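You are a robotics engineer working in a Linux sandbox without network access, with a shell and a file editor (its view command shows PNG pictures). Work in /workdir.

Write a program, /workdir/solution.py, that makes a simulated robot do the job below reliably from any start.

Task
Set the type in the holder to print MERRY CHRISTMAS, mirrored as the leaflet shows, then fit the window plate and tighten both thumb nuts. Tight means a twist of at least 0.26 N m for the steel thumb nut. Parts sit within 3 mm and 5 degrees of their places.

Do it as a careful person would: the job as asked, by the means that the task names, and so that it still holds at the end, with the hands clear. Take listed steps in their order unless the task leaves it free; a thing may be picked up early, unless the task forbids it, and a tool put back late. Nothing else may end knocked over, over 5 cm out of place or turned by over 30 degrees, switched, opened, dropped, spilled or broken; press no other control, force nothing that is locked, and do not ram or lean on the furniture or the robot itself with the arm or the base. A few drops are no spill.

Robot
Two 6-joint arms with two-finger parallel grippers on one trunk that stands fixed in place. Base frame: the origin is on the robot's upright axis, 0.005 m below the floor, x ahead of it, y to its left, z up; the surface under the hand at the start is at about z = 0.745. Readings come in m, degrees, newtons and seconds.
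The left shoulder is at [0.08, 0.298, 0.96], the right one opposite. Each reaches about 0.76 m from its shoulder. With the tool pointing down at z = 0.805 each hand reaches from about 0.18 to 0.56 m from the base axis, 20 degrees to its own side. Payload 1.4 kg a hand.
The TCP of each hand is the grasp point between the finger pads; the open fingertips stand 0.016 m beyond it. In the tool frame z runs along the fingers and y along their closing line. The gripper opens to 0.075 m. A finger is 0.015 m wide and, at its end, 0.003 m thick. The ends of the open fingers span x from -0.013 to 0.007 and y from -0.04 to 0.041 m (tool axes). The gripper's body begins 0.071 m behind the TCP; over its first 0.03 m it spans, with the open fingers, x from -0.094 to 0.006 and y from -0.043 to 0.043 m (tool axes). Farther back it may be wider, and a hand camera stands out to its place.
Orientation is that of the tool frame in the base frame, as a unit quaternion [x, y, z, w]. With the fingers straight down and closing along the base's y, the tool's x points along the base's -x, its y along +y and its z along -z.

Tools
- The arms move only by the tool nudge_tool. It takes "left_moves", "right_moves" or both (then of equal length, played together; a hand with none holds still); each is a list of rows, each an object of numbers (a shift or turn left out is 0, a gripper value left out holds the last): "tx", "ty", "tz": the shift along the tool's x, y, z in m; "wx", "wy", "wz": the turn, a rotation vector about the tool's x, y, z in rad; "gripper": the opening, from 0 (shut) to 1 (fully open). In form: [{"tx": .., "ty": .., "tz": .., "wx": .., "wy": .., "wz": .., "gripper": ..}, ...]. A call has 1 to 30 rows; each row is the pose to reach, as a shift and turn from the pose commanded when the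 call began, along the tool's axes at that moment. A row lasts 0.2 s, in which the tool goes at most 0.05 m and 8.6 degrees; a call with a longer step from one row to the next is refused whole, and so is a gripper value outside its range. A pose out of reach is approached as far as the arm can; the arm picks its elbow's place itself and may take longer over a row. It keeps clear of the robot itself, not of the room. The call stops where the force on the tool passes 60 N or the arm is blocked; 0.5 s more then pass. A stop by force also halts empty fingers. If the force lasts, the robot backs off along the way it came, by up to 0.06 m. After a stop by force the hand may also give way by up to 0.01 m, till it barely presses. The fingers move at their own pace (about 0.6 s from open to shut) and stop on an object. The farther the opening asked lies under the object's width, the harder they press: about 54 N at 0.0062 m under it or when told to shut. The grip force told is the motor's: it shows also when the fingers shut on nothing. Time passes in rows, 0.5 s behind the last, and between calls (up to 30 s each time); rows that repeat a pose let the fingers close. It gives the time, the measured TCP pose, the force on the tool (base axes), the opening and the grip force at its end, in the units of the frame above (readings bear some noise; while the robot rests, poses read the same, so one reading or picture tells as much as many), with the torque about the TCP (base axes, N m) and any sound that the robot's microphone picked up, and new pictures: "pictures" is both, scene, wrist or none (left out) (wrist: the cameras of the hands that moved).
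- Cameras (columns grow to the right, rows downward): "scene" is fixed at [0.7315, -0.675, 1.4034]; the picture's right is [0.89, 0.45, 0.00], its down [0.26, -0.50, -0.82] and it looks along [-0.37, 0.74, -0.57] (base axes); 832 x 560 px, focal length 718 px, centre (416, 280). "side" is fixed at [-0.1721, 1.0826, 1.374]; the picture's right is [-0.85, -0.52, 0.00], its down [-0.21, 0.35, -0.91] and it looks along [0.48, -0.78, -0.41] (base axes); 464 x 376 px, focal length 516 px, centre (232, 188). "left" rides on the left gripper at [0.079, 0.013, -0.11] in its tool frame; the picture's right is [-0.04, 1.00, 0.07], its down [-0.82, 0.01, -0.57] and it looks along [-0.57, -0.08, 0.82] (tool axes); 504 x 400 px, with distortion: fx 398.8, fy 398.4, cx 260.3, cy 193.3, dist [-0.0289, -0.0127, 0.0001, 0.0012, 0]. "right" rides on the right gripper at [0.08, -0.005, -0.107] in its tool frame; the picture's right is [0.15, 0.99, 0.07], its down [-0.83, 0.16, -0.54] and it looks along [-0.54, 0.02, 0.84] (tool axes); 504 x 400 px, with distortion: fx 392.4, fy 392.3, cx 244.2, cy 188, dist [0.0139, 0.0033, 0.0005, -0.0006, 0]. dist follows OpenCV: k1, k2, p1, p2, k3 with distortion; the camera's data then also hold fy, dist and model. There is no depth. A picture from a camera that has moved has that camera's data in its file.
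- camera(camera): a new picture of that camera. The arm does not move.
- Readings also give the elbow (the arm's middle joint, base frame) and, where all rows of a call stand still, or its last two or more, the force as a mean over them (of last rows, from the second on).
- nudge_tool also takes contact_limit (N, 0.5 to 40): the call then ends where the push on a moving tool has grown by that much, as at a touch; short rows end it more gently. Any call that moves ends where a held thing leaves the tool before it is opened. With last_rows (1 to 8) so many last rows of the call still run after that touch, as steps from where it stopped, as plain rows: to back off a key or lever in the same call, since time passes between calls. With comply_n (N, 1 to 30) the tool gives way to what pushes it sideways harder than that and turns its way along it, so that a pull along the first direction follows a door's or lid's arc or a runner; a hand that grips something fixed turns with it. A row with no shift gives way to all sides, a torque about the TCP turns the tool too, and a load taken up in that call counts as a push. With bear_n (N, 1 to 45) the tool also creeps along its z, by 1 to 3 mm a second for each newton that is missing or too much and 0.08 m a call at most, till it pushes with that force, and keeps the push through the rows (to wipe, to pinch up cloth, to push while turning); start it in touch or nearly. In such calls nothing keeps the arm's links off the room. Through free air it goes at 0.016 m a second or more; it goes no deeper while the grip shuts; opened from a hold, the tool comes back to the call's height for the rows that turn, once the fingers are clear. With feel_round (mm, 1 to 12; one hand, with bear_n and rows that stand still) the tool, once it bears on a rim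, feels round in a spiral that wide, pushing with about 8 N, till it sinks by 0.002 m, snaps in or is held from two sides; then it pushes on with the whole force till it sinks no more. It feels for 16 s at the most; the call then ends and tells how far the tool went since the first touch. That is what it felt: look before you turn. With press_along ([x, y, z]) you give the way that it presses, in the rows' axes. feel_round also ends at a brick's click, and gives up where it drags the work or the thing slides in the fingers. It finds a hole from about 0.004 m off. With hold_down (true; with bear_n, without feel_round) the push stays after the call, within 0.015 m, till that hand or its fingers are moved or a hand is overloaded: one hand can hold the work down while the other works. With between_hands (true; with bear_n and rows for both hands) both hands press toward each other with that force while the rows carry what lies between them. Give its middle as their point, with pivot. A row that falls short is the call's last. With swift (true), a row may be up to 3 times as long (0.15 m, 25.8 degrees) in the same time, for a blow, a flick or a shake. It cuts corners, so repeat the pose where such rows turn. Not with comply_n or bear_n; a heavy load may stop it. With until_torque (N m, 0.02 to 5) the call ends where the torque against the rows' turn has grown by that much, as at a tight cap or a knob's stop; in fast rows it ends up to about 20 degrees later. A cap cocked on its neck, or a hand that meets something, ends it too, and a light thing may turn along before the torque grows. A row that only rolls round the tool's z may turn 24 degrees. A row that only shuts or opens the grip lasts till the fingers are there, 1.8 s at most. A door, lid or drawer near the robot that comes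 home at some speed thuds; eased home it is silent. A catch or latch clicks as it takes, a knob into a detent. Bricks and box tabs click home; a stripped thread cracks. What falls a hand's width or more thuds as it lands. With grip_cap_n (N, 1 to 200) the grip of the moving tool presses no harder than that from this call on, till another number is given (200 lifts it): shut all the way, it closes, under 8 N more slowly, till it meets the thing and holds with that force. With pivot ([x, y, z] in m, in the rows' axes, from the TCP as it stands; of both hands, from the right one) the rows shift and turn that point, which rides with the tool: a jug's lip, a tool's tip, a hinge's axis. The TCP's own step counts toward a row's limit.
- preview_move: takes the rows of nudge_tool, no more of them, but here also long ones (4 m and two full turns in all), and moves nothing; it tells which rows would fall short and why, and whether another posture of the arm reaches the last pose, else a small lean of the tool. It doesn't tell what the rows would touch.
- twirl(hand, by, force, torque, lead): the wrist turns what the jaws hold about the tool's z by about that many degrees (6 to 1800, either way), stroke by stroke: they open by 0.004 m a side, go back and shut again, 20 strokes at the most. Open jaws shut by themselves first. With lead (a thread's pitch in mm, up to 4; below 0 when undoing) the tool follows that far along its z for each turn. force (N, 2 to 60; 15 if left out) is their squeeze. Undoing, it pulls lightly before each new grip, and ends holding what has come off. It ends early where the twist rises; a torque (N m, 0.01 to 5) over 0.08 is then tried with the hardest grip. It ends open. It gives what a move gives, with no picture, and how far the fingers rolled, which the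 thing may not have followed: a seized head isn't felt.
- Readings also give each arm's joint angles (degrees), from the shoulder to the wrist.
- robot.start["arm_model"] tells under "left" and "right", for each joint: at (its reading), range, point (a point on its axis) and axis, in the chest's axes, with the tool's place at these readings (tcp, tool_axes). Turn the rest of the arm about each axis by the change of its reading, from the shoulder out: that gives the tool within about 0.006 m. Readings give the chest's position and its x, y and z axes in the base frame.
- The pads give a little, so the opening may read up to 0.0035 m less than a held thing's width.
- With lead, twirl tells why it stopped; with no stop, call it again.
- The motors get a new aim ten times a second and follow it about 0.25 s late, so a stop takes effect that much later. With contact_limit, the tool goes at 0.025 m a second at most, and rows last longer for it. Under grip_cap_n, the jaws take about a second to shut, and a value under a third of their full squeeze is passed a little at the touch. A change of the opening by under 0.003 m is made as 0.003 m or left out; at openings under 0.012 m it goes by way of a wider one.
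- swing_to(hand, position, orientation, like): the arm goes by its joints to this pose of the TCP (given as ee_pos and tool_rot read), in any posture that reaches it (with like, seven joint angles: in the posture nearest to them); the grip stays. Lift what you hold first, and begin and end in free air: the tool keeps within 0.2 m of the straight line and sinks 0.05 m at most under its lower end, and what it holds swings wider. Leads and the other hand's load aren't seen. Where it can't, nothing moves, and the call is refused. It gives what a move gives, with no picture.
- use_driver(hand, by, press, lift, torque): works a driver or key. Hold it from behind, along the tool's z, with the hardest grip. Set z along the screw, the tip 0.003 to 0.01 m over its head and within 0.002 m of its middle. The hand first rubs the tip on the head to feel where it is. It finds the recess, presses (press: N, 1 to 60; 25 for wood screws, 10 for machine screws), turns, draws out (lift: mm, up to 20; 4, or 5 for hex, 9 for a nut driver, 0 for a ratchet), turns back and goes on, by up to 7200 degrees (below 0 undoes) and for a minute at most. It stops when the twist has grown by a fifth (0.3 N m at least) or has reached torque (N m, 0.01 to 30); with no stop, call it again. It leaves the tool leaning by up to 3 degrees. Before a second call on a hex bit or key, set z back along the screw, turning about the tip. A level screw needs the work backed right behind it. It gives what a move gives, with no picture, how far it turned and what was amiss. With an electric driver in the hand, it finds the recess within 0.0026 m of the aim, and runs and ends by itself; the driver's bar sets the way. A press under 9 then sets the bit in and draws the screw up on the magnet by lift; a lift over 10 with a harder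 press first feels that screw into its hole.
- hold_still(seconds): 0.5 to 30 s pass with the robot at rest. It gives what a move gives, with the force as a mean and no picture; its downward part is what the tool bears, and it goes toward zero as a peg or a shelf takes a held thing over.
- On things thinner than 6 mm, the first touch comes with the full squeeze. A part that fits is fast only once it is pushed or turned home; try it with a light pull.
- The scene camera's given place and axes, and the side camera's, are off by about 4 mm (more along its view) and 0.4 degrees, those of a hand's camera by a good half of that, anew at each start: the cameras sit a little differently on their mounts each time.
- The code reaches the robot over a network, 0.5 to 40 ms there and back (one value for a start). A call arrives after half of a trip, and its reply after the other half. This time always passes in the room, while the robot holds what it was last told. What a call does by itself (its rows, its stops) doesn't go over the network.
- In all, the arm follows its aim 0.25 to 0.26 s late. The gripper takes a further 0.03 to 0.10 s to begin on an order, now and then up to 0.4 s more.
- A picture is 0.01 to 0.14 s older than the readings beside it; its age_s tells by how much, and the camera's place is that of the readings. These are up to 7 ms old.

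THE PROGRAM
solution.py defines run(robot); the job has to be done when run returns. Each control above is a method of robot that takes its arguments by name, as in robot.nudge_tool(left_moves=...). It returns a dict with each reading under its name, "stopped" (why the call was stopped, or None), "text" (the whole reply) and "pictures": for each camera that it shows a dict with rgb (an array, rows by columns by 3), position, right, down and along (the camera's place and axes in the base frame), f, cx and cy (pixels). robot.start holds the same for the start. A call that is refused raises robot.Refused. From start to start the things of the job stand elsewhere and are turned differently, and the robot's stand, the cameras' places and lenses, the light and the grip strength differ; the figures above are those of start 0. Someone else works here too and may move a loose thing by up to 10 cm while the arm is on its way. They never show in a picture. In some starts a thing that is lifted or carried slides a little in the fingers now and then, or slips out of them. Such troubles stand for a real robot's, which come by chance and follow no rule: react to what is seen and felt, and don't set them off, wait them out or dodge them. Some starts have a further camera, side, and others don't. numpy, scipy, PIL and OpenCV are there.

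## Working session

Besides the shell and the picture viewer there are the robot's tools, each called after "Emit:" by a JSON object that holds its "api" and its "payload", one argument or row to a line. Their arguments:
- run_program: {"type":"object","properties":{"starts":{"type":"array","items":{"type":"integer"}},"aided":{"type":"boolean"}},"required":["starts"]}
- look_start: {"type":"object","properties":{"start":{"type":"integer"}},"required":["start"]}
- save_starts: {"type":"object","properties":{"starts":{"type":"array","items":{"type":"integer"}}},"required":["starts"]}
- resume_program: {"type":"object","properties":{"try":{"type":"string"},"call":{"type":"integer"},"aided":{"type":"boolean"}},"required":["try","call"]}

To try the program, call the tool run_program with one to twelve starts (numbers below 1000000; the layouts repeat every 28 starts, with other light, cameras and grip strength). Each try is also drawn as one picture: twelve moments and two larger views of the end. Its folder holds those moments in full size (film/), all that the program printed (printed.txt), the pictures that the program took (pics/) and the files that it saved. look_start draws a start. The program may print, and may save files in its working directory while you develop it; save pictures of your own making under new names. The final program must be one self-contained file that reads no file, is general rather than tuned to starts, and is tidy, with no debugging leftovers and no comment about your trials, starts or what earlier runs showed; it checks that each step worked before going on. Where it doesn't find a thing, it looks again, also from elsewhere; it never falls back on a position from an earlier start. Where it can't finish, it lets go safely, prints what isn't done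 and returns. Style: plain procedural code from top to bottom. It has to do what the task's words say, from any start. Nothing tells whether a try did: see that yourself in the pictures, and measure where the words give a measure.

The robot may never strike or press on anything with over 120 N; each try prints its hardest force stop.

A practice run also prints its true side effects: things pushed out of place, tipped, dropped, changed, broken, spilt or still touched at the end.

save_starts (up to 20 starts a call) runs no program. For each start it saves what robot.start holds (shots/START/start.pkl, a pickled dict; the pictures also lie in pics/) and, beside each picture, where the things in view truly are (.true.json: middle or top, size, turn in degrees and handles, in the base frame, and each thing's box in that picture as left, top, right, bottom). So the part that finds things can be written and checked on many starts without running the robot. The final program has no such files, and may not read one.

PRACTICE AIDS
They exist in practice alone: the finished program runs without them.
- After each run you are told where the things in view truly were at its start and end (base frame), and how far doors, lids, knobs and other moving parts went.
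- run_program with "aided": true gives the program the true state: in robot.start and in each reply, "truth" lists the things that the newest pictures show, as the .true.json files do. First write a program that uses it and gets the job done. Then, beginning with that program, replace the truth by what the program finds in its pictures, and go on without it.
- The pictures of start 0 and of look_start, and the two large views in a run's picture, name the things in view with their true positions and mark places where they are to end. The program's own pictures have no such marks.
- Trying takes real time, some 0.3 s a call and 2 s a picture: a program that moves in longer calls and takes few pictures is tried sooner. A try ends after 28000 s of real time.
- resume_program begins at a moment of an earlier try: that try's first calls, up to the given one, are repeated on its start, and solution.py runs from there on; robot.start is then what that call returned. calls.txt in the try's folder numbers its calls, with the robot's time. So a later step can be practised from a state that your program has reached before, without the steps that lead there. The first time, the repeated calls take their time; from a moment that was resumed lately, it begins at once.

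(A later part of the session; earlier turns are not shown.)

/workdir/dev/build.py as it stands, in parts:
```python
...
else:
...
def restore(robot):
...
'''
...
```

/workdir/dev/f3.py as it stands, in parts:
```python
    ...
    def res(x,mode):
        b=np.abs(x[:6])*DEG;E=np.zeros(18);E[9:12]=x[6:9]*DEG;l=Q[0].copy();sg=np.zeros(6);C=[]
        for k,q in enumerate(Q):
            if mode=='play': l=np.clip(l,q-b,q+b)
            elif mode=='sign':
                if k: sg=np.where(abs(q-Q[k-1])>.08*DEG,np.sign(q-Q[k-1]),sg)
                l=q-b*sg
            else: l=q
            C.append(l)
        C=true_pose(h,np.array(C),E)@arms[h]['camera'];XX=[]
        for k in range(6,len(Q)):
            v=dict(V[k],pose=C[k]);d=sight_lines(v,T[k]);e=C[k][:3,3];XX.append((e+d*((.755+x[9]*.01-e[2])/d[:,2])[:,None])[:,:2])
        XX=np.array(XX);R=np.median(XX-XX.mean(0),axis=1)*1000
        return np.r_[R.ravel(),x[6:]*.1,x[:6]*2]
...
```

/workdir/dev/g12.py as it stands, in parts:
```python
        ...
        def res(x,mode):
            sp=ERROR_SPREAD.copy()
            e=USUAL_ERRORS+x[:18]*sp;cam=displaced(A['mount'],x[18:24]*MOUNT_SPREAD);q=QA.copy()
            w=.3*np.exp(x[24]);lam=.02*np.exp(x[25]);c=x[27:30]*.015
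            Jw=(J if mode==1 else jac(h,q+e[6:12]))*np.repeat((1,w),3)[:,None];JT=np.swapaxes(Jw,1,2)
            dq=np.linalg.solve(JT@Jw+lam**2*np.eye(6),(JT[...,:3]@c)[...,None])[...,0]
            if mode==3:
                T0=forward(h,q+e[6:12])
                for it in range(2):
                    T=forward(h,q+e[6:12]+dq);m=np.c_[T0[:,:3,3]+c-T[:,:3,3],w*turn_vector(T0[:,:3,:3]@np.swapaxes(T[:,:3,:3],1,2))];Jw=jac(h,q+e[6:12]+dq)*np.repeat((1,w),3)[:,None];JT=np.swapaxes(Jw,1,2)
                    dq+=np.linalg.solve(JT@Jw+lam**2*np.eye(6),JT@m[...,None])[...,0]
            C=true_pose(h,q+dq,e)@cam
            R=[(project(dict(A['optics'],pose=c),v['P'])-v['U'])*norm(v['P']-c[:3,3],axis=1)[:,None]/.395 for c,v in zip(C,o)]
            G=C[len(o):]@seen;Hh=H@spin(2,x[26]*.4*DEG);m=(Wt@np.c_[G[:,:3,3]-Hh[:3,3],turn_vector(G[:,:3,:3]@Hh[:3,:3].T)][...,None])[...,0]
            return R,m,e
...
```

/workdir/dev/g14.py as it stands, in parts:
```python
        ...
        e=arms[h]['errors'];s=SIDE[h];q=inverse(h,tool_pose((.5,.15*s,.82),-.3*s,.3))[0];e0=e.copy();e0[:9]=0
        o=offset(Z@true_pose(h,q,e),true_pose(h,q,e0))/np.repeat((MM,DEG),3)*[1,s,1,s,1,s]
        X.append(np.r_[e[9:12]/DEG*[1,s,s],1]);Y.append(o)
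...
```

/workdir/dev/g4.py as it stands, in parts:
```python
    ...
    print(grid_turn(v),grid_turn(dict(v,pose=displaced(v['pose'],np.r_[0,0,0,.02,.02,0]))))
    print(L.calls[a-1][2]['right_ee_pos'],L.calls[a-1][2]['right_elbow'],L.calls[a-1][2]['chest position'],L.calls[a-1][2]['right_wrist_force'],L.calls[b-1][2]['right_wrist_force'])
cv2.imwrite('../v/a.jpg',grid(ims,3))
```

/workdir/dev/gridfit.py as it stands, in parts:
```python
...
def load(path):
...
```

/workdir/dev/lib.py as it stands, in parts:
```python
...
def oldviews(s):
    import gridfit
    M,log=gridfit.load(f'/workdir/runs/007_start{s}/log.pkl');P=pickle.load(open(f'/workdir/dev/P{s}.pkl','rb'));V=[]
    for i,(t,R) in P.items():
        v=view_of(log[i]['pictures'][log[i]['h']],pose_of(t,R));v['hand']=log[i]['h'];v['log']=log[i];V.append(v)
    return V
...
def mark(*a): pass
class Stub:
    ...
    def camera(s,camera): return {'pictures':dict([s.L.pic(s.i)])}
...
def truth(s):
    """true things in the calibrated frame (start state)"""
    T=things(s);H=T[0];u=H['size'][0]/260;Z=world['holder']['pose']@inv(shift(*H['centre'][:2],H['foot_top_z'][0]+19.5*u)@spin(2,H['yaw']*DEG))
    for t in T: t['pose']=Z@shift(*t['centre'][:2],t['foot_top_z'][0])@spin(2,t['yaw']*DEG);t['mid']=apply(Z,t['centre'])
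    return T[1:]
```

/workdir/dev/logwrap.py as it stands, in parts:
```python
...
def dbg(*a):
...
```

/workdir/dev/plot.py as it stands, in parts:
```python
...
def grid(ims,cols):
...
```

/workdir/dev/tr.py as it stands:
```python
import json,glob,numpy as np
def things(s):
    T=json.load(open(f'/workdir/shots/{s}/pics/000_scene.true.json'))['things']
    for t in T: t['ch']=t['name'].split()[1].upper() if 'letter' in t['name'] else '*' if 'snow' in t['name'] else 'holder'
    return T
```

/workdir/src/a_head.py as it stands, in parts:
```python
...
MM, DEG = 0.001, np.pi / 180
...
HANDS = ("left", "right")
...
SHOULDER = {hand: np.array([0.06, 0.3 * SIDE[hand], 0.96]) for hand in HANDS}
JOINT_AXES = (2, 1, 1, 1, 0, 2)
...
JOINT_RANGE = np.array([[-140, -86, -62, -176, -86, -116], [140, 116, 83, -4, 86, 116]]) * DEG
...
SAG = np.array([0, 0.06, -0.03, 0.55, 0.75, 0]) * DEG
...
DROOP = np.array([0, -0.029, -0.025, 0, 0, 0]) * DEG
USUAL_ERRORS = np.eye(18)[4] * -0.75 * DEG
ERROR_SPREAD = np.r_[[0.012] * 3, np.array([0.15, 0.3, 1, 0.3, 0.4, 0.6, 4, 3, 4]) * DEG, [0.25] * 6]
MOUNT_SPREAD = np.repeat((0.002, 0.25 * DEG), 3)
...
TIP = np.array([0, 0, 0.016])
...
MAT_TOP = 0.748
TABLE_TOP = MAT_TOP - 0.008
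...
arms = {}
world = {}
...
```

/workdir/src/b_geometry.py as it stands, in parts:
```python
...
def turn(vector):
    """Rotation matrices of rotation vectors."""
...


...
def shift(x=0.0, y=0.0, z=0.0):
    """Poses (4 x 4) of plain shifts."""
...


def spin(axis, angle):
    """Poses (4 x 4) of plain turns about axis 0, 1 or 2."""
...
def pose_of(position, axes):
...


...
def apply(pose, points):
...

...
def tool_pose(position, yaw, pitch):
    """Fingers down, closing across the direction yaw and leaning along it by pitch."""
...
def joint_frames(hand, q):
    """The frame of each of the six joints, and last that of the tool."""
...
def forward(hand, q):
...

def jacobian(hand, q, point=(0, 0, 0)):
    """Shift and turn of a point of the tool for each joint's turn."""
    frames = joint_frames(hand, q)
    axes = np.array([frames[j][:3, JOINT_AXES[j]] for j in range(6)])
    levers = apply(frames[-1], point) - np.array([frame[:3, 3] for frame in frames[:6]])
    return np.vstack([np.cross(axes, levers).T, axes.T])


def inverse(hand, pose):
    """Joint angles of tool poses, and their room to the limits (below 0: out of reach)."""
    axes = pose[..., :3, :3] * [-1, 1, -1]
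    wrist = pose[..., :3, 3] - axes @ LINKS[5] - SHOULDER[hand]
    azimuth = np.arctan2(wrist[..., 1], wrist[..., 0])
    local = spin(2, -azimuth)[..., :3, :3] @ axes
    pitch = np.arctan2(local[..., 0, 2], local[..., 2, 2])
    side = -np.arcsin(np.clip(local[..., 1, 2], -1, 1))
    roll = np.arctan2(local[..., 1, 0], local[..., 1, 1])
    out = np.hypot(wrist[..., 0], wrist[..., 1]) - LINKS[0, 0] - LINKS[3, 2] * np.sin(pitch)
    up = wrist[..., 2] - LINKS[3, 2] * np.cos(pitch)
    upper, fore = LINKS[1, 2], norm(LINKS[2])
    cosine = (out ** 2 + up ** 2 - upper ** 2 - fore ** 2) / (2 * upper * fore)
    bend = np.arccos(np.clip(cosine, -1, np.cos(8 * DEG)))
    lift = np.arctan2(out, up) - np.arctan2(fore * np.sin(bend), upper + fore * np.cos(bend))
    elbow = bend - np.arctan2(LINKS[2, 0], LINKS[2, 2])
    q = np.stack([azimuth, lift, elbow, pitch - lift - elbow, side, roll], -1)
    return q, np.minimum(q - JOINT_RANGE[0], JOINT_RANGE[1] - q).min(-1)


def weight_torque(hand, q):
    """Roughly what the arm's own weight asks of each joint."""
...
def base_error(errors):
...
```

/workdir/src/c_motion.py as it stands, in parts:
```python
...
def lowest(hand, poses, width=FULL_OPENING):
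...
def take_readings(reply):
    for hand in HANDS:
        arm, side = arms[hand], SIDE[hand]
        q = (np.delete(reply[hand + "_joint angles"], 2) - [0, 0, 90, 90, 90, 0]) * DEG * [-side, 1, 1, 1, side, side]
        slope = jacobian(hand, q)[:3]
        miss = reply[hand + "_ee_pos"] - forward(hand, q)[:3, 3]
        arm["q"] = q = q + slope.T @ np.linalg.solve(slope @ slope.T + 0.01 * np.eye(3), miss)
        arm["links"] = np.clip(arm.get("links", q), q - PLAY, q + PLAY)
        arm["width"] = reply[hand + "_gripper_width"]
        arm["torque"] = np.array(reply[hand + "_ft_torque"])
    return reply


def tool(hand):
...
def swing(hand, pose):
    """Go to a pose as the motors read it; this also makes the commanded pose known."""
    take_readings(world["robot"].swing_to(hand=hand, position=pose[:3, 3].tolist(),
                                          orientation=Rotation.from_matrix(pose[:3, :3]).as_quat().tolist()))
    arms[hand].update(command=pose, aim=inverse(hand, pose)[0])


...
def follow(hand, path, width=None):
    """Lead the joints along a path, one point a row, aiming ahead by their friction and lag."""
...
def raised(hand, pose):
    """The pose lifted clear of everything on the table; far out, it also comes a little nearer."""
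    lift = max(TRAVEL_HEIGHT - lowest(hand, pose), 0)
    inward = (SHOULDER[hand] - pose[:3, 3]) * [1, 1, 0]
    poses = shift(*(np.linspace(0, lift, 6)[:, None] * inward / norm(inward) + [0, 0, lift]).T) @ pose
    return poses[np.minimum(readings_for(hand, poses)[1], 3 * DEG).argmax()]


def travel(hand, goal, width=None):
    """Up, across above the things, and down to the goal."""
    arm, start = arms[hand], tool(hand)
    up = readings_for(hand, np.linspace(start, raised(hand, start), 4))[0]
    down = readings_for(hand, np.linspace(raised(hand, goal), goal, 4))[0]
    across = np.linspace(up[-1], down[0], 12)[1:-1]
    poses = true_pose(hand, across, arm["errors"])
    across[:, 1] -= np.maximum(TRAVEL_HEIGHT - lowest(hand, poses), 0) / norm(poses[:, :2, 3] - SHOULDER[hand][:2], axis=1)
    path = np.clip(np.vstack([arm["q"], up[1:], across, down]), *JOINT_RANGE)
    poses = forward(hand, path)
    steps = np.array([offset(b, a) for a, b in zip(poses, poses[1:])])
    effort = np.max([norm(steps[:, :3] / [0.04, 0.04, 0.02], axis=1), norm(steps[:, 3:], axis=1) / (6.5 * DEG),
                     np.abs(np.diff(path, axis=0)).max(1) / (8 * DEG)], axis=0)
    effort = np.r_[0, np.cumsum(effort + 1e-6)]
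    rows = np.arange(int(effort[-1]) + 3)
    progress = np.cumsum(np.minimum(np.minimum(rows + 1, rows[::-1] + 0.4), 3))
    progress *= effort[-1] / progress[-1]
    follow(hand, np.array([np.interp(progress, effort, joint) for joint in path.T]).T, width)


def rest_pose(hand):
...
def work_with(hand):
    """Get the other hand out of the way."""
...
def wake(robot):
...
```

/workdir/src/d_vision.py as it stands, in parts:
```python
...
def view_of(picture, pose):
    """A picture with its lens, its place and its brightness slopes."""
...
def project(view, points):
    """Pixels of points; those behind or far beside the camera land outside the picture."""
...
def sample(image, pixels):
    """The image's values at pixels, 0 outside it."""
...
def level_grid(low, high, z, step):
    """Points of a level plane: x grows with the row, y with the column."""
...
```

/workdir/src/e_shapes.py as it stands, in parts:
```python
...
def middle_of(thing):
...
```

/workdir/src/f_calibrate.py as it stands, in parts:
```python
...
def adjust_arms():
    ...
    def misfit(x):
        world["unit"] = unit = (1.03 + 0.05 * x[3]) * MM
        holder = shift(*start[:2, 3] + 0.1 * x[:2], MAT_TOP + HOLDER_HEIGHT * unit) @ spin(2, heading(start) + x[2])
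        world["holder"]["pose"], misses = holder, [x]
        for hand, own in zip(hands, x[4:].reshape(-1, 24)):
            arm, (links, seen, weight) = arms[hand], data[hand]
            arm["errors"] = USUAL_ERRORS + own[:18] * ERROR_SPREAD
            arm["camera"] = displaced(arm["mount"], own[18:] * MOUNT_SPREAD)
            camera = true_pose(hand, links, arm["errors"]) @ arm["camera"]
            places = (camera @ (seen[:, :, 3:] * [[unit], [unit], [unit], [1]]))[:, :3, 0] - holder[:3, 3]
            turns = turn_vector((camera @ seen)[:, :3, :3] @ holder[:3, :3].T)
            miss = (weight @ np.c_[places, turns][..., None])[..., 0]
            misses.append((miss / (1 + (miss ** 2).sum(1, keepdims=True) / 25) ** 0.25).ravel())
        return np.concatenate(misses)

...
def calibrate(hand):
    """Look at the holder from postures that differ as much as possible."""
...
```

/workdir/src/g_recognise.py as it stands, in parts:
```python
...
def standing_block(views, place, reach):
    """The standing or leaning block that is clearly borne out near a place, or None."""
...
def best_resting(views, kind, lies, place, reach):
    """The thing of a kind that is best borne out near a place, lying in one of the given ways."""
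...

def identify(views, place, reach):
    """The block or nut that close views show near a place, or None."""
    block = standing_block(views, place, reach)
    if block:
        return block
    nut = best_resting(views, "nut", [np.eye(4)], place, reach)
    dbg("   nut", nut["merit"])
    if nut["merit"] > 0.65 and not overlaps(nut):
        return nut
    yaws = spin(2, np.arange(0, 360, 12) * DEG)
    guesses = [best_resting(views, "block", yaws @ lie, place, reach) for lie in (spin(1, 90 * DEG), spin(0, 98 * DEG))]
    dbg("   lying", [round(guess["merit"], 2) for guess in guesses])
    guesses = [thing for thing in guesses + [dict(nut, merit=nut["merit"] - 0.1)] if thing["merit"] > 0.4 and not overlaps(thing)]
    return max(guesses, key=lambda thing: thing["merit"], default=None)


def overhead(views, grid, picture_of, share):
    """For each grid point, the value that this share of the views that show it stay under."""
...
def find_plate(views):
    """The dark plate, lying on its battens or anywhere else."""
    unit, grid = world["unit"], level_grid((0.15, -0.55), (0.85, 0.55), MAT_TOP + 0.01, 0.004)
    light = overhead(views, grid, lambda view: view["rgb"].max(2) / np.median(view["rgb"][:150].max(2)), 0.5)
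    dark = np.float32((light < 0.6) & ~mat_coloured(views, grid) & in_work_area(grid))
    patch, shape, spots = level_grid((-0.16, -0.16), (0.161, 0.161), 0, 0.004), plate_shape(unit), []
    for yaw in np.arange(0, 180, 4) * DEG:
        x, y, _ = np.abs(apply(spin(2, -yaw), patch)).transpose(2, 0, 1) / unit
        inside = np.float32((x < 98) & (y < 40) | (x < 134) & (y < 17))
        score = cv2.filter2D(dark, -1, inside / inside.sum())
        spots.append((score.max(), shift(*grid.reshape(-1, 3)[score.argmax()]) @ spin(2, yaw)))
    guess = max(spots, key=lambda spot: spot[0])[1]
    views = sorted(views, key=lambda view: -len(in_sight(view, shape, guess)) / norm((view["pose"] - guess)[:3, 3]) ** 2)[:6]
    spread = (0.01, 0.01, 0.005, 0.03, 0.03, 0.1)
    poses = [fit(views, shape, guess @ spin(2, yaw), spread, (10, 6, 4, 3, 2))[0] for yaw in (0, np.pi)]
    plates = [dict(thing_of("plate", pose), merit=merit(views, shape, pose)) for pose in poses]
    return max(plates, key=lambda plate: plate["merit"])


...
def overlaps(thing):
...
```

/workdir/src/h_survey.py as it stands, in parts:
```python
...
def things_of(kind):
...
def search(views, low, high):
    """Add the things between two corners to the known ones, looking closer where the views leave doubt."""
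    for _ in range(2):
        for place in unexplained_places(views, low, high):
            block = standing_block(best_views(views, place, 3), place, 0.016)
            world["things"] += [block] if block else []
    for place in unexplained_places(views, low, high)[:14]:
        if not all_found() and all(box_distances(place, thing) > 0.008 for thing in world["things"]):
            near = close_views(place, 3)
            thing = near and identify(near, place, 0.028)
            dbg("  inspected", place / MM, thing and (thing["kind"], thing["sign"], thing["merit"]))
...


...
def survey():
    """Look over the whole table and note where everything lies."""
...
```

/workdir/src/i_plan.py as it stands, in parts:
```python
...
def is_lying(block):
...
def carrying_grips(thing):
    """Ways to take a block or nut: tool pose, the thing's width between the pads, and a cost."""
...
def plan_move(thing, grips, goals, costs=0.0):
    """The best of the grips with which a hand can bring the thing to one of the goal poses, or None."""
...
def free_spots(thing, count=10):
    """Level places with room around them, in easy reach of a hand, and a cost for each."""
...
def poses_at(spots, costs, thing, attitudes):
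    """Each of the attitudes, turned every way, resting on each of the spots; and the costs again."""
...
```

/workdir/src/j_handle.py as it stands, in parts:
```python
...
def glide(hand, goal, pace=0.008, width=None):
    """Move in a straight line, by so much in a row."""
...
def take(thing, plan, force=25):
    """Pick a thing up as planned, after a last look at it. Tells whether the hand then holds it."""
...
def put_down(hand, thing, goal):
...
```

```bash
cd /workdir && python - <<'E'
def sub(p,*pairs):
    s=open(p).read()
    for a,b in zip(pairs[::2],pairs[1::2]):
        assert a in s,(p,a);s=s.replace(a,b)
    open(p,'w').write(s)
open('dev/ed.py','w').write('''import glob,re
def path(k): return glob.glob(f'/workdir/src/{k}_*.py')[0]
def sub(k,*pairs):
    s=open(path(k)).read()
    for a,b in zip(pairs[::2],pairs[1::2]):
        assert a in s,(k,a);s=s.replace(a,b)
    open(path(k),'w').write(s)
def fn(name,text):
    """replace the function name by text"""
    for p in glob.glob('/workdir/src/*.py'):
        s=open(p).read();m=re.search(r'^def %s\\(.*?\\n\\n\\n'%name,s,flags=re.M|re.S)
        if m: open(p,'w').write(s[:m.start()]+(text.strip('\\n')+'\\n\\n\\n' if text else '')+s[m.end():]);return
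    raise KeyError(name)
''')
E
cd dev && python - <<'E'
from ed import *
fn('jacobian','''
def jacobian(hand, q, point=(0, 0, 0)):
    """Shift and turn of a point of the tool for each joint's turn."""
    frames = joint_frames(hand, q)
    axes = np.stack([frame[..., :3, axis] for frame, axis in zip(frames, JOINT_AXES)], -1)
    levers = (frames[-1] @ np.r_[point, 1])[..., :3, None] - np.stack([frame[..., :3, 3] for frame in frames[:6]], -1)
    return np.concatenate([np.cross(axes, levers, axis=-2), axes], -2)
''')
fn('true_pose','''
def joint_errors(hand, q, errors):
    """What the joints are off by besides their fixed offsets: their sag, and a correction in the readings that
    makes up for the wrist's offsets at the tool and fades as the elbow straightens."""
    correction = np.array([0.227 * errors[9], -0.19 * errors[10], 0.0035 - 0.035 * errors[9], 0, -0.6 * DEG, 0])
    step = correction + np.zeros(np.shape(q))
    step[..., :3] += np.cross(correction[3:], forward(hand, q)[..., :3, 3] - [0.5, 0, MAT_TOP])
    change = np.linalg.solve(jacobian(hand, q), step[..., None])[..., 0]
    change *= 8 * DEG / np.maximum(np.abs(change).max(-1, keepdims=True), 8 * DEG)
    return change + SAG * (1 + errors[12:18]) * weight_torque(hand, q)


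def true_pose(hand, q, errors):
    """Where the tool truly is at the readings q. errors: of the arm's base (6), joints (6) and sag (6)."""
    q = q + errors[6:12]
    return base_error(errors) @ forward(hand, q + joint_errors(hand, q, errors))
''')
fn('readings_for','''
def readings_for(hand, pose, rounds=4):
    """The joint readings at which the tool truly has these poses, and their room to the limits."""
    errors = arms[hand]["errors"]
    true = q = inverse(hand, inv(base_error(errors)) @ pose)
    for _ in range(rounds):
        q = true - joint_errors(hand, np.clip(q, *JOINT_RANGE), errors)
    q = q - errors[6:12]
    room = np.minimum(q - JOINT_RANGE[0], JOINT_RANGE[1] - q).min(-1)
    return q, np.minimum(room, true[..., 2] - JOINT_RANGE[0, 2] + 3 * DEG)
''')
sub('b','''    q = np.stack([azimuth, lift, elbow, pitch - lift - elbow, side, roll], -1)
    return q, np.minimum(q - JOINT_RANGE[0], JOINT_RANGE[1] - q).min(-1)''','''    return np.stack([azimuth, lift, elbow, pitch - lift - elbow, side, roll], -1)''',
'"""Joint angles of tool poses, and their room to the limits (below 0: out of reach)."""','"""Joint angles of tool poses; for one that is too far the arm is all but straight."""')
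sub('c','inverse(hand, pose)[0]','inverse(hand, pose)','USUAL_ERRORS','np.zeros(18)','''for joint in path.T]).T, width)
''','''for joint in path.T]).T, width)
    arm["links"] = arm["q"]
''')
sub('a','USUAL_ERRORS = np.eye(18)[4] * -0.75 * DEG\n','','np.r_[[0.012] * 3, np.array([0.15, 0.3, 1, 0.3, 0.4, 0.6, 4, 3, 4])','np.r_[0.003, 0.003, 0.012, np.array([0.2, 0.3, 0.6, 0.3, 0.4, 0.6, 4, 3, 4])')
sub('f','USUAL_ERRORS + ','')
sub('g','''        inside = np.float32((x < 98) & (y < 40) | (x < 134) & (y < 17))
        score = cv2.filter2D(dark, -1, inside / inside.sum())''','''        inside, ring = (x < 98) & (y < 40) | (x < 134) & (y < 17), (x < 160) & (y < 65)
        score = cv2.filter2D(dark, -1, inside / inside.sum() - ring / ring.sum()) * (grid[..., 0] > 0.25)''')
fn('identify','''
def identify(views, place, reach):
    """The block or nut that close views show near a place, or None."""
    block = standing_block(views, place, reach)
    if block:
        return block
    nut = best_resting(views, "nut", [np.eye(4)], place, reach)
    dbg("   nut", nut["merit"])
    if nut["merit"] > 0.65 and not overlaps(nut):
        return nut
    yaws = spin(2, np.arange(0, 360, 12) * DEG)
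    guesses = [best_resting(views, "block", lies, place, reach)
               for lies in (yaws[:15], yaws @ spin(1, 90 * DEG), yaws @ spin(0, 98 * DEG))]
    dbg("   lying", np.array([guess["merit"] for guess in guesses]))
    guesses.append(dict(nut, merit=nut["merit"] - 0.1))
    return max((one for one in guesses if one["merit"] > 0.4 and not overlaps(one)), key=lambda one: one["merit"], default=None)
''')
E
cat > e3.py <<'E'
def run(robot):
    wake(robot)
    for h in HANDS: calibrate(h);mark('cal')
    survey();mark('survey')
    print(''.join(t['sign'] or '?' for t in things_of('block')),len(things_of('nut')),round(world['plate']['merit'],2))
    r=lambda t:min(norm((middle_of(t)-SHOULDER[h])[:2]) for h in HANDS)
    B=sorted(things_of('block'),key=r);S=[b for b in B if not is_lying(b)]
    for t in S[:2]+S[-2:]+[b for b in B if is_lying(b)][:3]+things_of('nut'):
        att=[np.eye(4)]
        if t['kind']=='block' and is_lying(t): att+=[spin(a,s*12*DEG) for a in(0,1) for s in(1,-1)]
        c=_tm.process_time()
        plan=plan_move(t,carrying_grips(t),*poses_at(*free_spots(t),t,att))
        dbg('PLAN',t['kind'],t['sign'],middle_of(t),is_lying(t),'cpu',_tm.process_time()-c,plan and (plan['hand'],plan['cost'],plan['goal'][:3,3],readings_for(plan['hand'],t['pose']@inv(plan['hold']))[0]/DEG))
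        if plan and take(t,plan): put_down(plan['hand'],t,plan['goal'])
        mark('moved')
    for h in HANDS: work_with(h)
E
cd ..; python dev/build.py dev/e3.py
```

```text
1441 lines
```

Emit:
{"api": "run_program", "payload": {
  "starts": [0,21,24],
  "aided": true
}}

```text
start 0: the program ran to its end; ended at 332 s after 178 calls; force stops 0; side effects: none; picture: runs/013_start0/film.png
truly, at the start (base frame, m): wooden type holder middle [0.527, 0.102, 0.771], turned -88.0 degrees; snowflake type block middle [0.42, -0.08, 0.759], turned -87.0 degrees; letter m type block middle [0.528, 0.399, 0.767], turned -105.0 degrees; letter e type block middle [0.695, 0.358, 0.763], turned -103.0 degrees; letter r type block middle [0.44, 0.468, 0.763], turned -25.0 degrees; letter r type block middle [0.518, -0.101, 0.767], turned 28.0 degrees; letter y type block middle [0.417, 0.232, 0.767], turned 169.0 degrees; snowflake type block middle [0.449, 0.024, 0.767], turned -116.0 degrees; letter c type block middle [0.59, -0.167, 0.767], turned -131.0 degrees; letter h type block middle [0.491, -0.065, 0.767], turned -107.0 degrees; letter r type block middle [0.427, 0.077, 0.767], turned 3.0 degrees; letter i type block middle [0.362, 0.049, 0.759], turned 135.0 degrees; letter s type block middle [0.321, 0.115, 0.759], turned 134.0 degrees; letter t type block middle [0.383, -0.128, 0.759], turned -110.0 degrees; letter m type block middle [0.357, 0.361, 0.759], turned -171.0 degrees; letter a type block middle [0.678, -0.041, 0.767], turned 6.0 degrees
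truly, at the end (base frame, m): wooden type holder middle [0.527, 0.102, 0.771], turned -88.0 degrees; snowflake type block middle [0.42, -0.08, 0.759], turned -87.0 degrees; letter m type block middle [0.528, 0.399, 0.767], turned -105.0 degrees; letter e type block middle [0.695, 0.358, 0.763], turned -103.0 degrees; letter r type block middle [0.44, 0.468, 0.763], turned -25.0 degrees; letter r type block middle [0.518, -0.101, 0.767], turned 28.0 degrees; letter y type block middle [0.417, 0.232, 0.767], turned 169.0 degrees; snowflake type block middle [0.449, 0.024, 0.767], turned -116.0 degrees; letter c type block middle [0.59, -0.167, 0.767], turned -131.0 degrees; letter h type block middle [0.491, -0.065, 0.767], turned -107.0 degrees; letter r type block middle [0.427, 0.077, 0.767], turned 3.0 degrees; letter i type block middle [0.362, 0.049, 0.759], turned 135.0 degrees; letter s type block middle [0.322, 0.3, 0.759], turned 180.0 degrees; letter t type block middle [0.383, -0.128, 0.759], turned -110.0 degrees; letter m type block middle [0.26, 0.479, 0.759], turned -141.0 degrees; letter a type block middle [0.295, 0.092, 0.753], turned -136.0 degrees
R*SASCYERRTHMM*I 2 0.71
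real 199 cpu 23

start 21: the program ran to its end; ended at 475 s after 254 calls; force stops 0; side effects: none; picture: runs/013_start21/film.png
truly, at the start (base frame, m): wooden type holder middle [0.542, -0.008, 0.76], turned -76.0 degrees; snowflake type block middle [0.332, 0.225, 0.748], turned -140.0 degrees; letter m type block middle [0.48, -0.168, 0.756], turned 128.0 degrees; letter e type block middle [0.474, 0.202, 0.756], turned -173.0 degrees; letter r type block middle [0.334, -0.004, 0.748], turned -157.0 degrees; letter r type block middle [0.465, -0.23, 0.742], turned 40.0 degrees; letter y type block middle [0.735, -0.225, 0.756], turned 34.0 degrees; snowflake type block middle [0.374, -0.052, 0.748], turned -3.0 degrees; letter c type block middle [0.555, 0.244, 0.756], turned -153.0 degrees; letter h type block middle [0.538, -0.402, 0.745], turned -169.0 degrees; letter r type block middle [0.389, 0.022, 0.745], turned -67.0 degrees; letter i type block middle [0.35, -0.099, 0.748], turned 101.0 degrees; letter s type block middle [0.281, 0.081, 0.748], turned 159.0 degrees; letter t type block middle [0.42, -0.119, 0.745], turned 113.0 degrees; letter m type block middle [0.55, 0.154, 0.756], turned -163.0 degrees; letter a type block middle [0.55, -0.33, 0.756], turned 73.0 degrees
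truly, at the end (base frame, m): wooden type holder middle [0.542, -0.008, 0.76], turned -76.0 degrees; snowflake type block middle [0.301, 0.178, 0.748], turned -119.0 degrees; letter m type block middle [0.48, -0.168, 0.756], turned 128.0 degrees; letter e type block middle [0.474, 0.202, 0.756], turned -173.0 degrees; letter r type block middle [0.334, -0.004, 0.748], turned -157.0 degrees; letter r type block middle [0.327, -0.24, 0.748], turned -119.0 degrees; letter y type block middle [0.264, 0.055, 0.748], turned 66.0 degrees; snowflake type block middle [0.374, -0.052, 0.748], turned -3.0 degrees; letter c type block middle [0.555, 0.244, 0.756], turned -153.0 degrees; letter h type block middle [0.538, -0.402, 0.745], turned -169.0 degrees; letter r type block middle [0.411, -0.419, 0.748], turned -36.0 degrees; letter i type block middle [0.35, -0.099, 0.748], turned 101.0 degrees; letter s type block middle [0.344, -0.34, 0.748], turned 81.0 degrees; letter t type block middle [0.42, -0.119, 0.745], turned 113.0 degrees; letter m type block middle [0.55, 0.154, 0.756], turned -163.0 degrees; letter a type block middle [0.55, -0.33, 0.756], turned 73.0 degrees
SAYMISC**TREM??? 2 0.7
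real 297 cpu 29

start 24: the program ran to its end; ended at 431 s after 226 calls; force stops 0; side effects: none; picture: runs/013_start24/film.png
truly, at the start (base frame, m): wooden type holder middle [0.517, -0.001, 0.766], turned -97.0 degrees; snowflake type block middle [0.585, 0.161, 0.761], turned -39.0 degrees; letter m type block middle [0.357, 0.083, 0.754], turned 35.0 degrees; letter e type block middle [0.621, -0.291, 0.761], turned 119.0 degrees; letter r type block middle [0.394, 0.048, 0.747], turned 29.0 degrees; letter r type block middle [0.406, -0.383, 0.75], turned -19.0 degrees; letter y type block middle [0.355, -0.355, 0.754], turned -36.0 degrees; snowflake type block middle [0.77, 0.216, 0.761], turned -41.0 degrees; letter c type block middle [0.489, 0.268, 0.761], turned 72.0 degrees; letter h type block middle [0.442, -0.177, 0.761], turned 4.0 degrees; letter r type block middle [0.441, -0.002, 0.761], turned -15.0 degrees; letter i type block middle [0.591, 0.245, 0.761], turned -16.0 degrees; letter s type block middle [0.361, -0.249, 0.761], turned 167.0 degrees; letter t type block middle [0.486, -0.24, 0.761], turned 147.0 degrees; letter m type block middle [0.494, 0.358, 0.754], turned 79.0 degrees; letter a type block middle [0.458, 0.16, 0.761], turned -175.0 degrees
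truly, at the end (base frame, m): wooden type holder middle [0.517, -0.001, 0.766], turned -97.0 degrees; snowflake type block middle [0.585, 0.161, 0.761], turned -39.0 degrees; letter m type block middle [0.357, 0.083, 0.754], turned 35.0 degrees; letter e type block middle [0.403, -0.501, 0.754], turned 61.0 degrees; letter r type block middle [0.261, -0.123, 0.754], turned -80.0 degrees; letter r type block middle [0.283, -0.462, 0.754], turned -60.0 degrees; letter y type block middle [0.262, 0.076, 0.754], turned 61.0 degrees; snowflake type block middle [0.77, 0.216, 0.761], turned -41.0 degrees; letter c type block middle [0.489, 0.268, 0.761], turned 72.0 degrees; letter h type block middle [0.442, -0.177, 0.761], turned 4.0 degrees; letter r type block middle [0.441, -0.002, 0.761], turned -15.0 degrees; letter i type block middle [0.591, 0.245, 0.761], turned -16.0 degrees; letter s type block middle [0.301, -0.202, 0.754], turned -160.0 degrees; letter t type block middle [0.486, -0.24, 0.761], turned 147.0 degrees; letter m type block middle [0.494, 0.358, 0.754], turned 79.0 degrees; letter a type block middle [0.458, 0.16, 0.761], turned -175.0 degrees
MCST*HSIMYREA*?? 2 0.7
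real 262 cpu 23
```

```bash
cd /workdir && for s in 0 21 24; do echo == $s; grep calibrated runs/013_start$s/dbg.txt | tail -1; sed -n '/MARK survey/,$p' runs/013_start$s/dbg.txt | grep -v MARK | awk '/steer/{l=$0;n++;next}{if(l)print n,l;l="";n=0;print}' | tr -s ' ' | cut -c1-200 | sed 's/np.float64//;s/array//g' | head -$((s==24?28:70)); done
```

```text
== 0
[45] calibrated right [2.39 1.95 1.36 1.83 1.75 1.26 0.8  1.99 1.3  1.5  2.36 0.61 2.31 1.4  1.7  1.54 1.52 1.43 0.93 1.57] 0.96 
[122] PLAN block M [0.36 0.36 0.75] False cpu 0.0711 ('left', (0.005268365119452759), ([0.26, 0.48, 0.74]), ([ 11.85, 33.87, 21.22, -52.88, -0.75, -0.9 ]))
[124] last look 0.706 [ 0.46 -0.06 -0.91 -0.56 0.7 -1.37]
1 [126] steer [-0.14 -0.68 1.16 -0.13 0.16 -0.12]
[127] gripped 17.5 18.1
[129] held 0.598 [-1.1 0.86 -1.09 -0.25 -0.19 0. ]
[134] put down 0.689 [ 0. 1.44 0.69 -0.07 0.96 -1.49]
[134] PLAN block S [0.32 0.11 0.75] False cpu 0.0759 ('left', (0.006017860735618048), ([0.32, 0.3 , 0.74]), ([-35.22, 35.86, 17.41, -51.13, -1.29, -9.48]))
[136] last look 0.685 [ 0.44 -1.14 -0.61 0.7 0.61 -1.25]
2 [139] steer [-0.26 0.29 0.57 0.31 0.09 -0.11]
[140] gripped 17.5 18.1
[142] held 0.591 [-0.39 0.24 -1.97 0.06 -1.72 -0.13]
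[147] put down 0.665 [ 2.41 1.09 -0.28 0.32 1.12 -0.39]
[147] PLAN block E [0.7 0.36 0.75] False cpu 0.449 None
[147] PLAN block A [ 0.68 -0.04 0.76] False cpu 0.0834 ('right', (0.7271278202404089), ([0.26, 0.02, 0.74]), ([ 25.56, 72.66, -46.8 , -74.58, -12.17, -16.89]))
[150] last look 0.533 [ 3.21 -5.33 0.29 0.09 0.44 -0.62]
2 [153] steer [-0.57 0.02 -0.84 0.26 0.28 0.09]
[154] gripped 17.8 18.1
[156] held 0.419 [-0.03 0.25 -0.74 -0.95 -1.4 -0.94]
[157] SAID nudge_tool {'right hand out of reach, approached as far as the arm can': "row 17 (row 17: the arm would meet the robot's body; short by 0.013 m and 1.0 degrees)"}
[158] SAID nudge_tool {'right hand out of reach, approached as far as the arm can': "row 11 (row 11: the arm would meet the robot's body; short by 0.009 m and 1.0 degrees)"}
[161] put down 0 [0. 0. 0. 0. 0. 0.]
[161] PLAN nut None [ 0.75 -0.08 0.75] False cpu 0.0765 None
[161] PLAN nut None [0.57 0.34 0.75] False cpu 0.0878 ('left', (0.1752277186440927), ([0.3 , 0.4 , 0.74]), ([ 5.18, 69.14, -46.66, -30.6 , -1.77, -3.76]))
[164] last look 0.747 [ 0.59 1.1 0. -0.03 0.06 0. ]
4 [169] steer [-0.51 0.15 -1.24 -0.47 0.12 -0.01]
[170] gripped 23.8 25
[172] held 0.701 [ 0.42 -0.09 -1.17 -0.16 -0.09 0.03]
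[177] put down 0.745 [ 5.07 1.5 -1.4 0.17 0.1 -3.21]
== 21
[47] calibrated right [1.38 2.48 1.4  1.74 2.29 1.85 1.9  1.42 1.45 2.11 1.29 1.66 0.98 1.88 1.38 1.88 2.38 2.13 1.49 1.57] 0.987 
[144] PLAN block * [0.33 0.23 0.75] False cpu 0.0673 ('left', (0.04788478199791803), ([0.3 , 0.18, 0.74]), ([-21.57, 27.72, 34.47, -64.93, 1.46, -29.87]))
[146] last look 0.597 [-0.5 -0.83 -0.59 -0.22 1.29 -1.01]
1 [148] steer [-0.53 0.06 0.7 -0.03 0.41 -0.08]
[149] gripped 16.1 16.8
[151] held 0.597 [-0.65 0.48 -0.21 -0.63 -0.07 0.35]
[156] put down 0.603 [-0.13 -1.72 -0.63 -0.14 0.46 -0.28]
[156] PLAN block S [0.28 0.08 0.75] False cpu 0.0689 ('right', (0.006409958246932278), ([ 0.34, -0.34, 0.74]), ([ 60.32, 59.31, -24.94, -34.27, 2.05, 10.24]))
[159] last look 0.692 [ 1.27 0.35 0.37 -0.49 0.52 -1.25]
3 [163] steer [-0.06 0.77 1.1 0.07 0.22 0.01]
[164] gripped 16.1 16.8
[166] held 0.523 [-1.4 -0.49 0.25 0.37 -0.49 0.22]
[171] put down 0.697 [-1.4 0.27 -0.33 0.5 0.29 0.75]
[171] PLAN block S [ 0.65 -0.2 0.76] False cpu 0.0676 ('right', (0.3128094886375331), ([ 0.38, -0.5 , 0.74]), ([ 7.39, 65.21, -33.05, -66.57, 9.07, 10.34]))
[173] last look 0.707 [ 0.7 -3.14 -0.1 -0.66 0.89 -0.8 ]
3 [177] steer [ 0.54 0.22 1.06 0.14 -0.05 0.01]
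[178] gripped 16.1 16.8
[180] held 0.465 [-0.58 -0.02 -0.15 -0.54 -0.13 -0.56]
[185] put down 0.559 [ 0.18 -1.15 2.01 -0.04 0.97 -0.61]
[185] PLAN block Y [ 0.73 -0.23 0.76] False cpu 0.0878 ('right', (2.5608688678106613), ([0.26, 0.06, 0.74]), ([ 3.38, 76.36, -47.28, -78.3 , 13.76, 10.23]))
[187] last look 0.515 [ 0.68 -3.56 0.02 -0.45 0.96 -0.38]
4 [192] steer [-0.55 -0.1 -1.34 0.37 -0.05 0.08]
[193] gripped 18.2 21.9
[195] held 0.342 [0.25 1.49 1.52 1.22 6.81 0.76]
[200] put down 0.481 [ 0.64 -1.99 1.5 0.54 0.34 -13.54]
[200] PLAN block None [ 0.46 -0.23 0.75] True cpu 0.475 ('right', (0.4254607842831046), ([ 0.32, -0.24, 0.74]), ([ 6.97, 31.81, 42.51, -113.76, 8.46, 9.11]))
[202] last look 0.526 [-1.4 1.97 0.27 1.34 -0.25 1.75]
1 [204] steer [ 0.32 -0.51 0.24 0.06 -0.07 0.06]
[205] gripped 18.2 18.6
[207] held 0.537 [-2.75 0.39 -0.45 -0.1 -4.59 0.15]
[212] put down 0.511 [ 4.23 4.69 -0.69 -0.33 -1.32 -4.47]
[212] PLAN block None [0.39 0.02 0.75] True cpu 0.944 ('right', (0.5526298942519436), ([ 0.4 , -0.42, 0.74]), ([ 49.89, 38.79, 36.56, -122.43, -17.98, -18.3 ]))
[214] last look 0.533 [ 0.07 -0.49 1.75 -0.2 0.42 0.55]
1 [216] steer [ 0.81 -0.53 0.62 0.08 -0.07 -0.17]
[217] gripped 16.1 16.8
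[219] held 0.519 [-1.79 0.91 1.64 -0.12 -1.29 -0.17]
[224] put down 0.475 [ 3.64 2.31 -1.04 -1.45 2.81 2.78]
[224] PLAN block None [ 0.53 -0.4 0.75] True cpu 4.26 None
[224] PLAN nut None [ 0.62 -0.17 0.75] False cpu 0.0816 ('right', (0.4367508438427585), ([ 0.4 , -0.28, 0.74]), ([ 12.41, 69.42, -42.9 , -51.51, 0.73, -2.28]))
[226] last look 0.832 [ 1.58 -1.72 0.13 -0.06 -0.75 -0.02]
2 [229] steer [ 0.74 0.45 -0.13 0.45 0.29 0.05]
[230] gripped 24.5 25.7
[232] held 0.675 [-0.54 -0.38 -1.38 0.03 -0. -0.01]
[237] put down 0.718 [-0.99 -0.77 1.76 -0.18 -0.75 -0.17]
[237] PLAN nut None [0.49 0.16 0.75] False cpu 0.0958 ('left', (0.0029546693974904833), ([0.4 , 0.44, 0.74]), ([-18.74, 62.14, -30.03, -35.19, 1.62, 8.05]))
[240] last look 0.752 [ 1.88 0.76 -1.07 -0.04 -0.54 2.23]
4 [245] steer [-0.67 0.13 -1.49 -0.04 0.36 -0.13]
[246] gripped 24.5 25.7
[248] held 0.684 [ 0.86 -0.04 -1.67 -0.05 1.12 0. ]
[253] put down 0.703 [ 1.54 0.37 -1.02 0.36 0.03 4.48]
== 24
[47] calibrated right [0.99 1.07 1.14 2.09 1.08 2.57 0.7  2.43 2.74 1.39 2.23 1.57 1.91 2.17 2.6  1.11 1.63 1.2  1.87 1.1 ] 1.05 
[144] PLAN block Y [ 0.35 -0.35 0.75] False cpu 0.0677 ('right', (0.027580738296223362), ([0.26, 0.08, 0.74]), ([-13.33, 34.83, 21.5 , -52.44, 0.28, -23.14]))
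[147] last look 0.685 [-0.87 0.16 -0.83 0.02 1.16 -0.53]
1 [149] steer [-0.15 -0.44 1.12 0.02 0.13 -0. ]
[150] gripped 19.4 19.7
[152] held 0.54 [-0.53 0.32 -1.35 0.37 -0.44 0.16]
[157] put down 0.544 [-0.31 0.76 0.3 -0.36 -0. 0.2 ]
[157] PLAN block S [ 0.36 -0.25 0.76] False cpu 0.0765 ('right', (0.01749687742134668), ([ 0.3 , -0.2 , 0.74]), ([ 6.09, 34.47, 19.69, -50.3 , 0.53, -19.04]))
[159] last look 0.778 [0.21 2.49 0.05 0.07 0.56 0.21]
1 [161] steer [-0.71 -0.12 0.45 -0.03 0.23 0.09]
[162] gripped 19.4 19.7
[164] held 0.675 [-0.92 0.27 0.28 0.28 0.08 0.24]
[169] put down 0.69 [-0.05 1.65 -1.47 -0.42 1.07 0.63]
[169] PLAN block E [ 0.62 -0.29 0.76] False cpu 0.0679 ('right', (0.2597843837493205), ([ 0.4 , -0.5 , 0.74]), ([ -0.98, 67.7 , -43.74, -42.68, 12.97, 28.02]))
[171] last look 0.772 [ 1.81 1.66 -1.71 0.22 0.67 0.31]
4 [176] steer [-0.03 -0.28 0.83 -0.25 0.29 -0.04]
[177] gripped 17.3 17.8
[179] held 0.604 [ 1.49 0.19 -1.18 -0.29 0.76 -0.35]
[184] put down 0.714 [ 0.85 0.36 -0.43 0.38 0.77 0.54]
[184] PLAN block * [0.76 0.22 0.76] False cpu 0.0765 None
[184] PLAN block None [ 0.4 -0.38 0.75] True cpu 0.96 ('right', (1.0103026572426363), ([ 0.28, -0.46, 0.74]), ([-28.42, 42.84, 14.2 , -44.43, 44.86, 102.35]))
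[186] last look 0.646 [-0.13 1.49 -0.52 0.75 0.6 0.8 ]
2 [189] steer [ 0.06 0.66 0.78 0.12 0. -0.2 ]
[190] gripped 17.3 17.8
[192] held 0.647 [ 1.46 0.12 -1.76 -0.52 3.03 -0.54]
[197] put down 0.47 [ 2.62 3.21 -0.25 0.32 0.64 -0.26]
[197] PLAN block None [0.39 0.05 0.75] True cpu 0.761 ('right', (0.42282311108167325), ([ 0.26, -0.12, 0.74]), ([ 47.87, 41.32, 19.98, -96.55, -10.97, -14.63]))
[199] last look 0.617 [ 3.48 -0.08 -1.02 0.44 -0.5 -0.16]
4 [204] steer [ 0.65 -0.84 -0.34 -0.05 0.06 -0.14]
```

```bash
cd /workdir/dev && cat > g16.py <<'E'
from lib import *
ims=[]
for s in range(28):
    p=pickle.load(open(f'../shots/{s}/start.pkl','rb'))['pictures']['scene'];v=view_of(p,pose_of(p['position'],np.c_[p['right'],p['down'],p['along']]))
    T=things(s);z=T[0]['foot_top_z'][0]+.01;G=level_grid((.56,-.42),(.82,.42),z,.0018)[::-1,::-1]
    im=sample(v['rgb'],project(v,G));im=np.uint8((im*130/im.mean()).clip(0,255))[...,::-1].copy()
    r=np.min([norm((G-SHOULDER[h])[...,:2],axis=2) for h in HANDS],0)
    im[np.abs(r-.70)<.0009]=(0,0,255);cv2.putText(im,str(s),(3,14),0,.5,(0,0,0),2);ims.append(im)
cv2.imwrite('../v/a.jpg',grid(ims,4),[1,92])
E
python g16.py
```

```text
(no output)
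```

View /workdir/v/a.jpg

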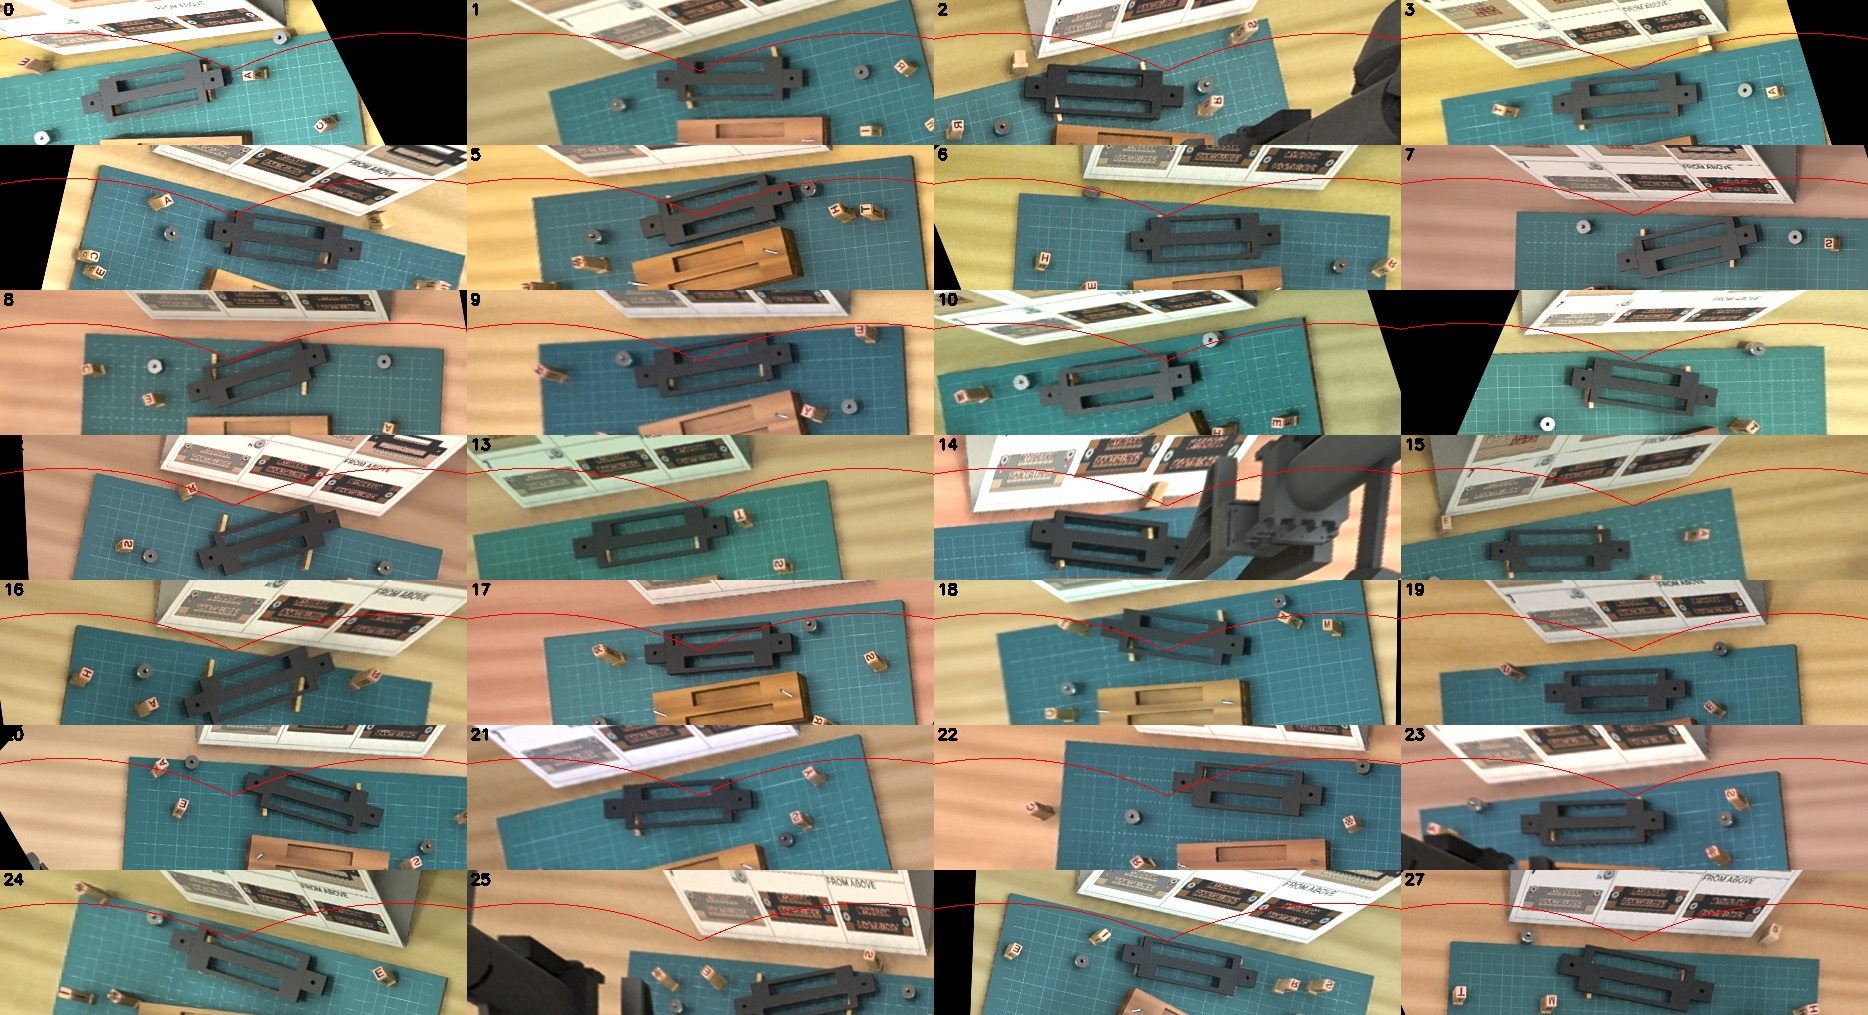

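```bash
cd /workdir && cat > dev/e5.py <<'E'
def run(robot):
    restore(robot);h='right';A=arms[h]
    dbg([j['range'] for j in []])
    for lean,roll,w in ((62,0,.03),(75,0,.03),(75,35,.03),(75,-35,.03),(75,60,0),(75,90,0)):
        P=lambda z:shift(.63,-.46,TABLE_TOP+z)@spin(2,-15*DEG)@spin(1,-lean*DEG)@spin(2,roll*DEG)@spin(1,np.pi)@shift(*-TIP)
        z0=TABLE_TOP-lowest(h,P(0),w);travel(h,P(max(z0,.035)+.02),w);out=[]
        zs=np.arange(max(z0,.035)+.02,z0-.04,-.003);path=readings_for(h,np.array([P(z) for z in zs]))[0]
        follow(h,path);T=tool(h)
        dbg(lean,roll,'lean now',np.arccos(-T[2,2])/DEG,'tip z',(apply(T,TIP)[2]-TABLE_TOP)/MM,'cam z',((T@A['camera'])[2,3]-TABLE_TOP)/MM,'model lowest',(lowest(h,T,w)-TABLE_TOP)/MM,'miss',(path[-1]-A['q'])/DEG)
        robot.camera(camera='scene');glide(h,P(.09),.02)
    travel(h,tool_pose((.6,-.5,.9),-.3,.5));q=A['q'].copy()
    for b in(14,10,6,2):
        q[1:4]=np.array([75-b/2,b-76.2,-40])*DEG;follow(h,np.linspace(A['q'],q,5)[1:]);dbg(b,A['q'][2]/DEG+76.2)
E
python dev/build.py dev/e5.py state=013_start0:122; python - <<'E'
import pickle
print([ (j['at'],j['range']) for j in pickle.load(open('/workdir/shots/0/start.pkl','rb'))['arm_model']['right']['joints']])
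E
```

```text
1443 linesTraceback (most recent call last):
  File "<stdin>", line 2, in <module>
KeyError: 'joints'
```

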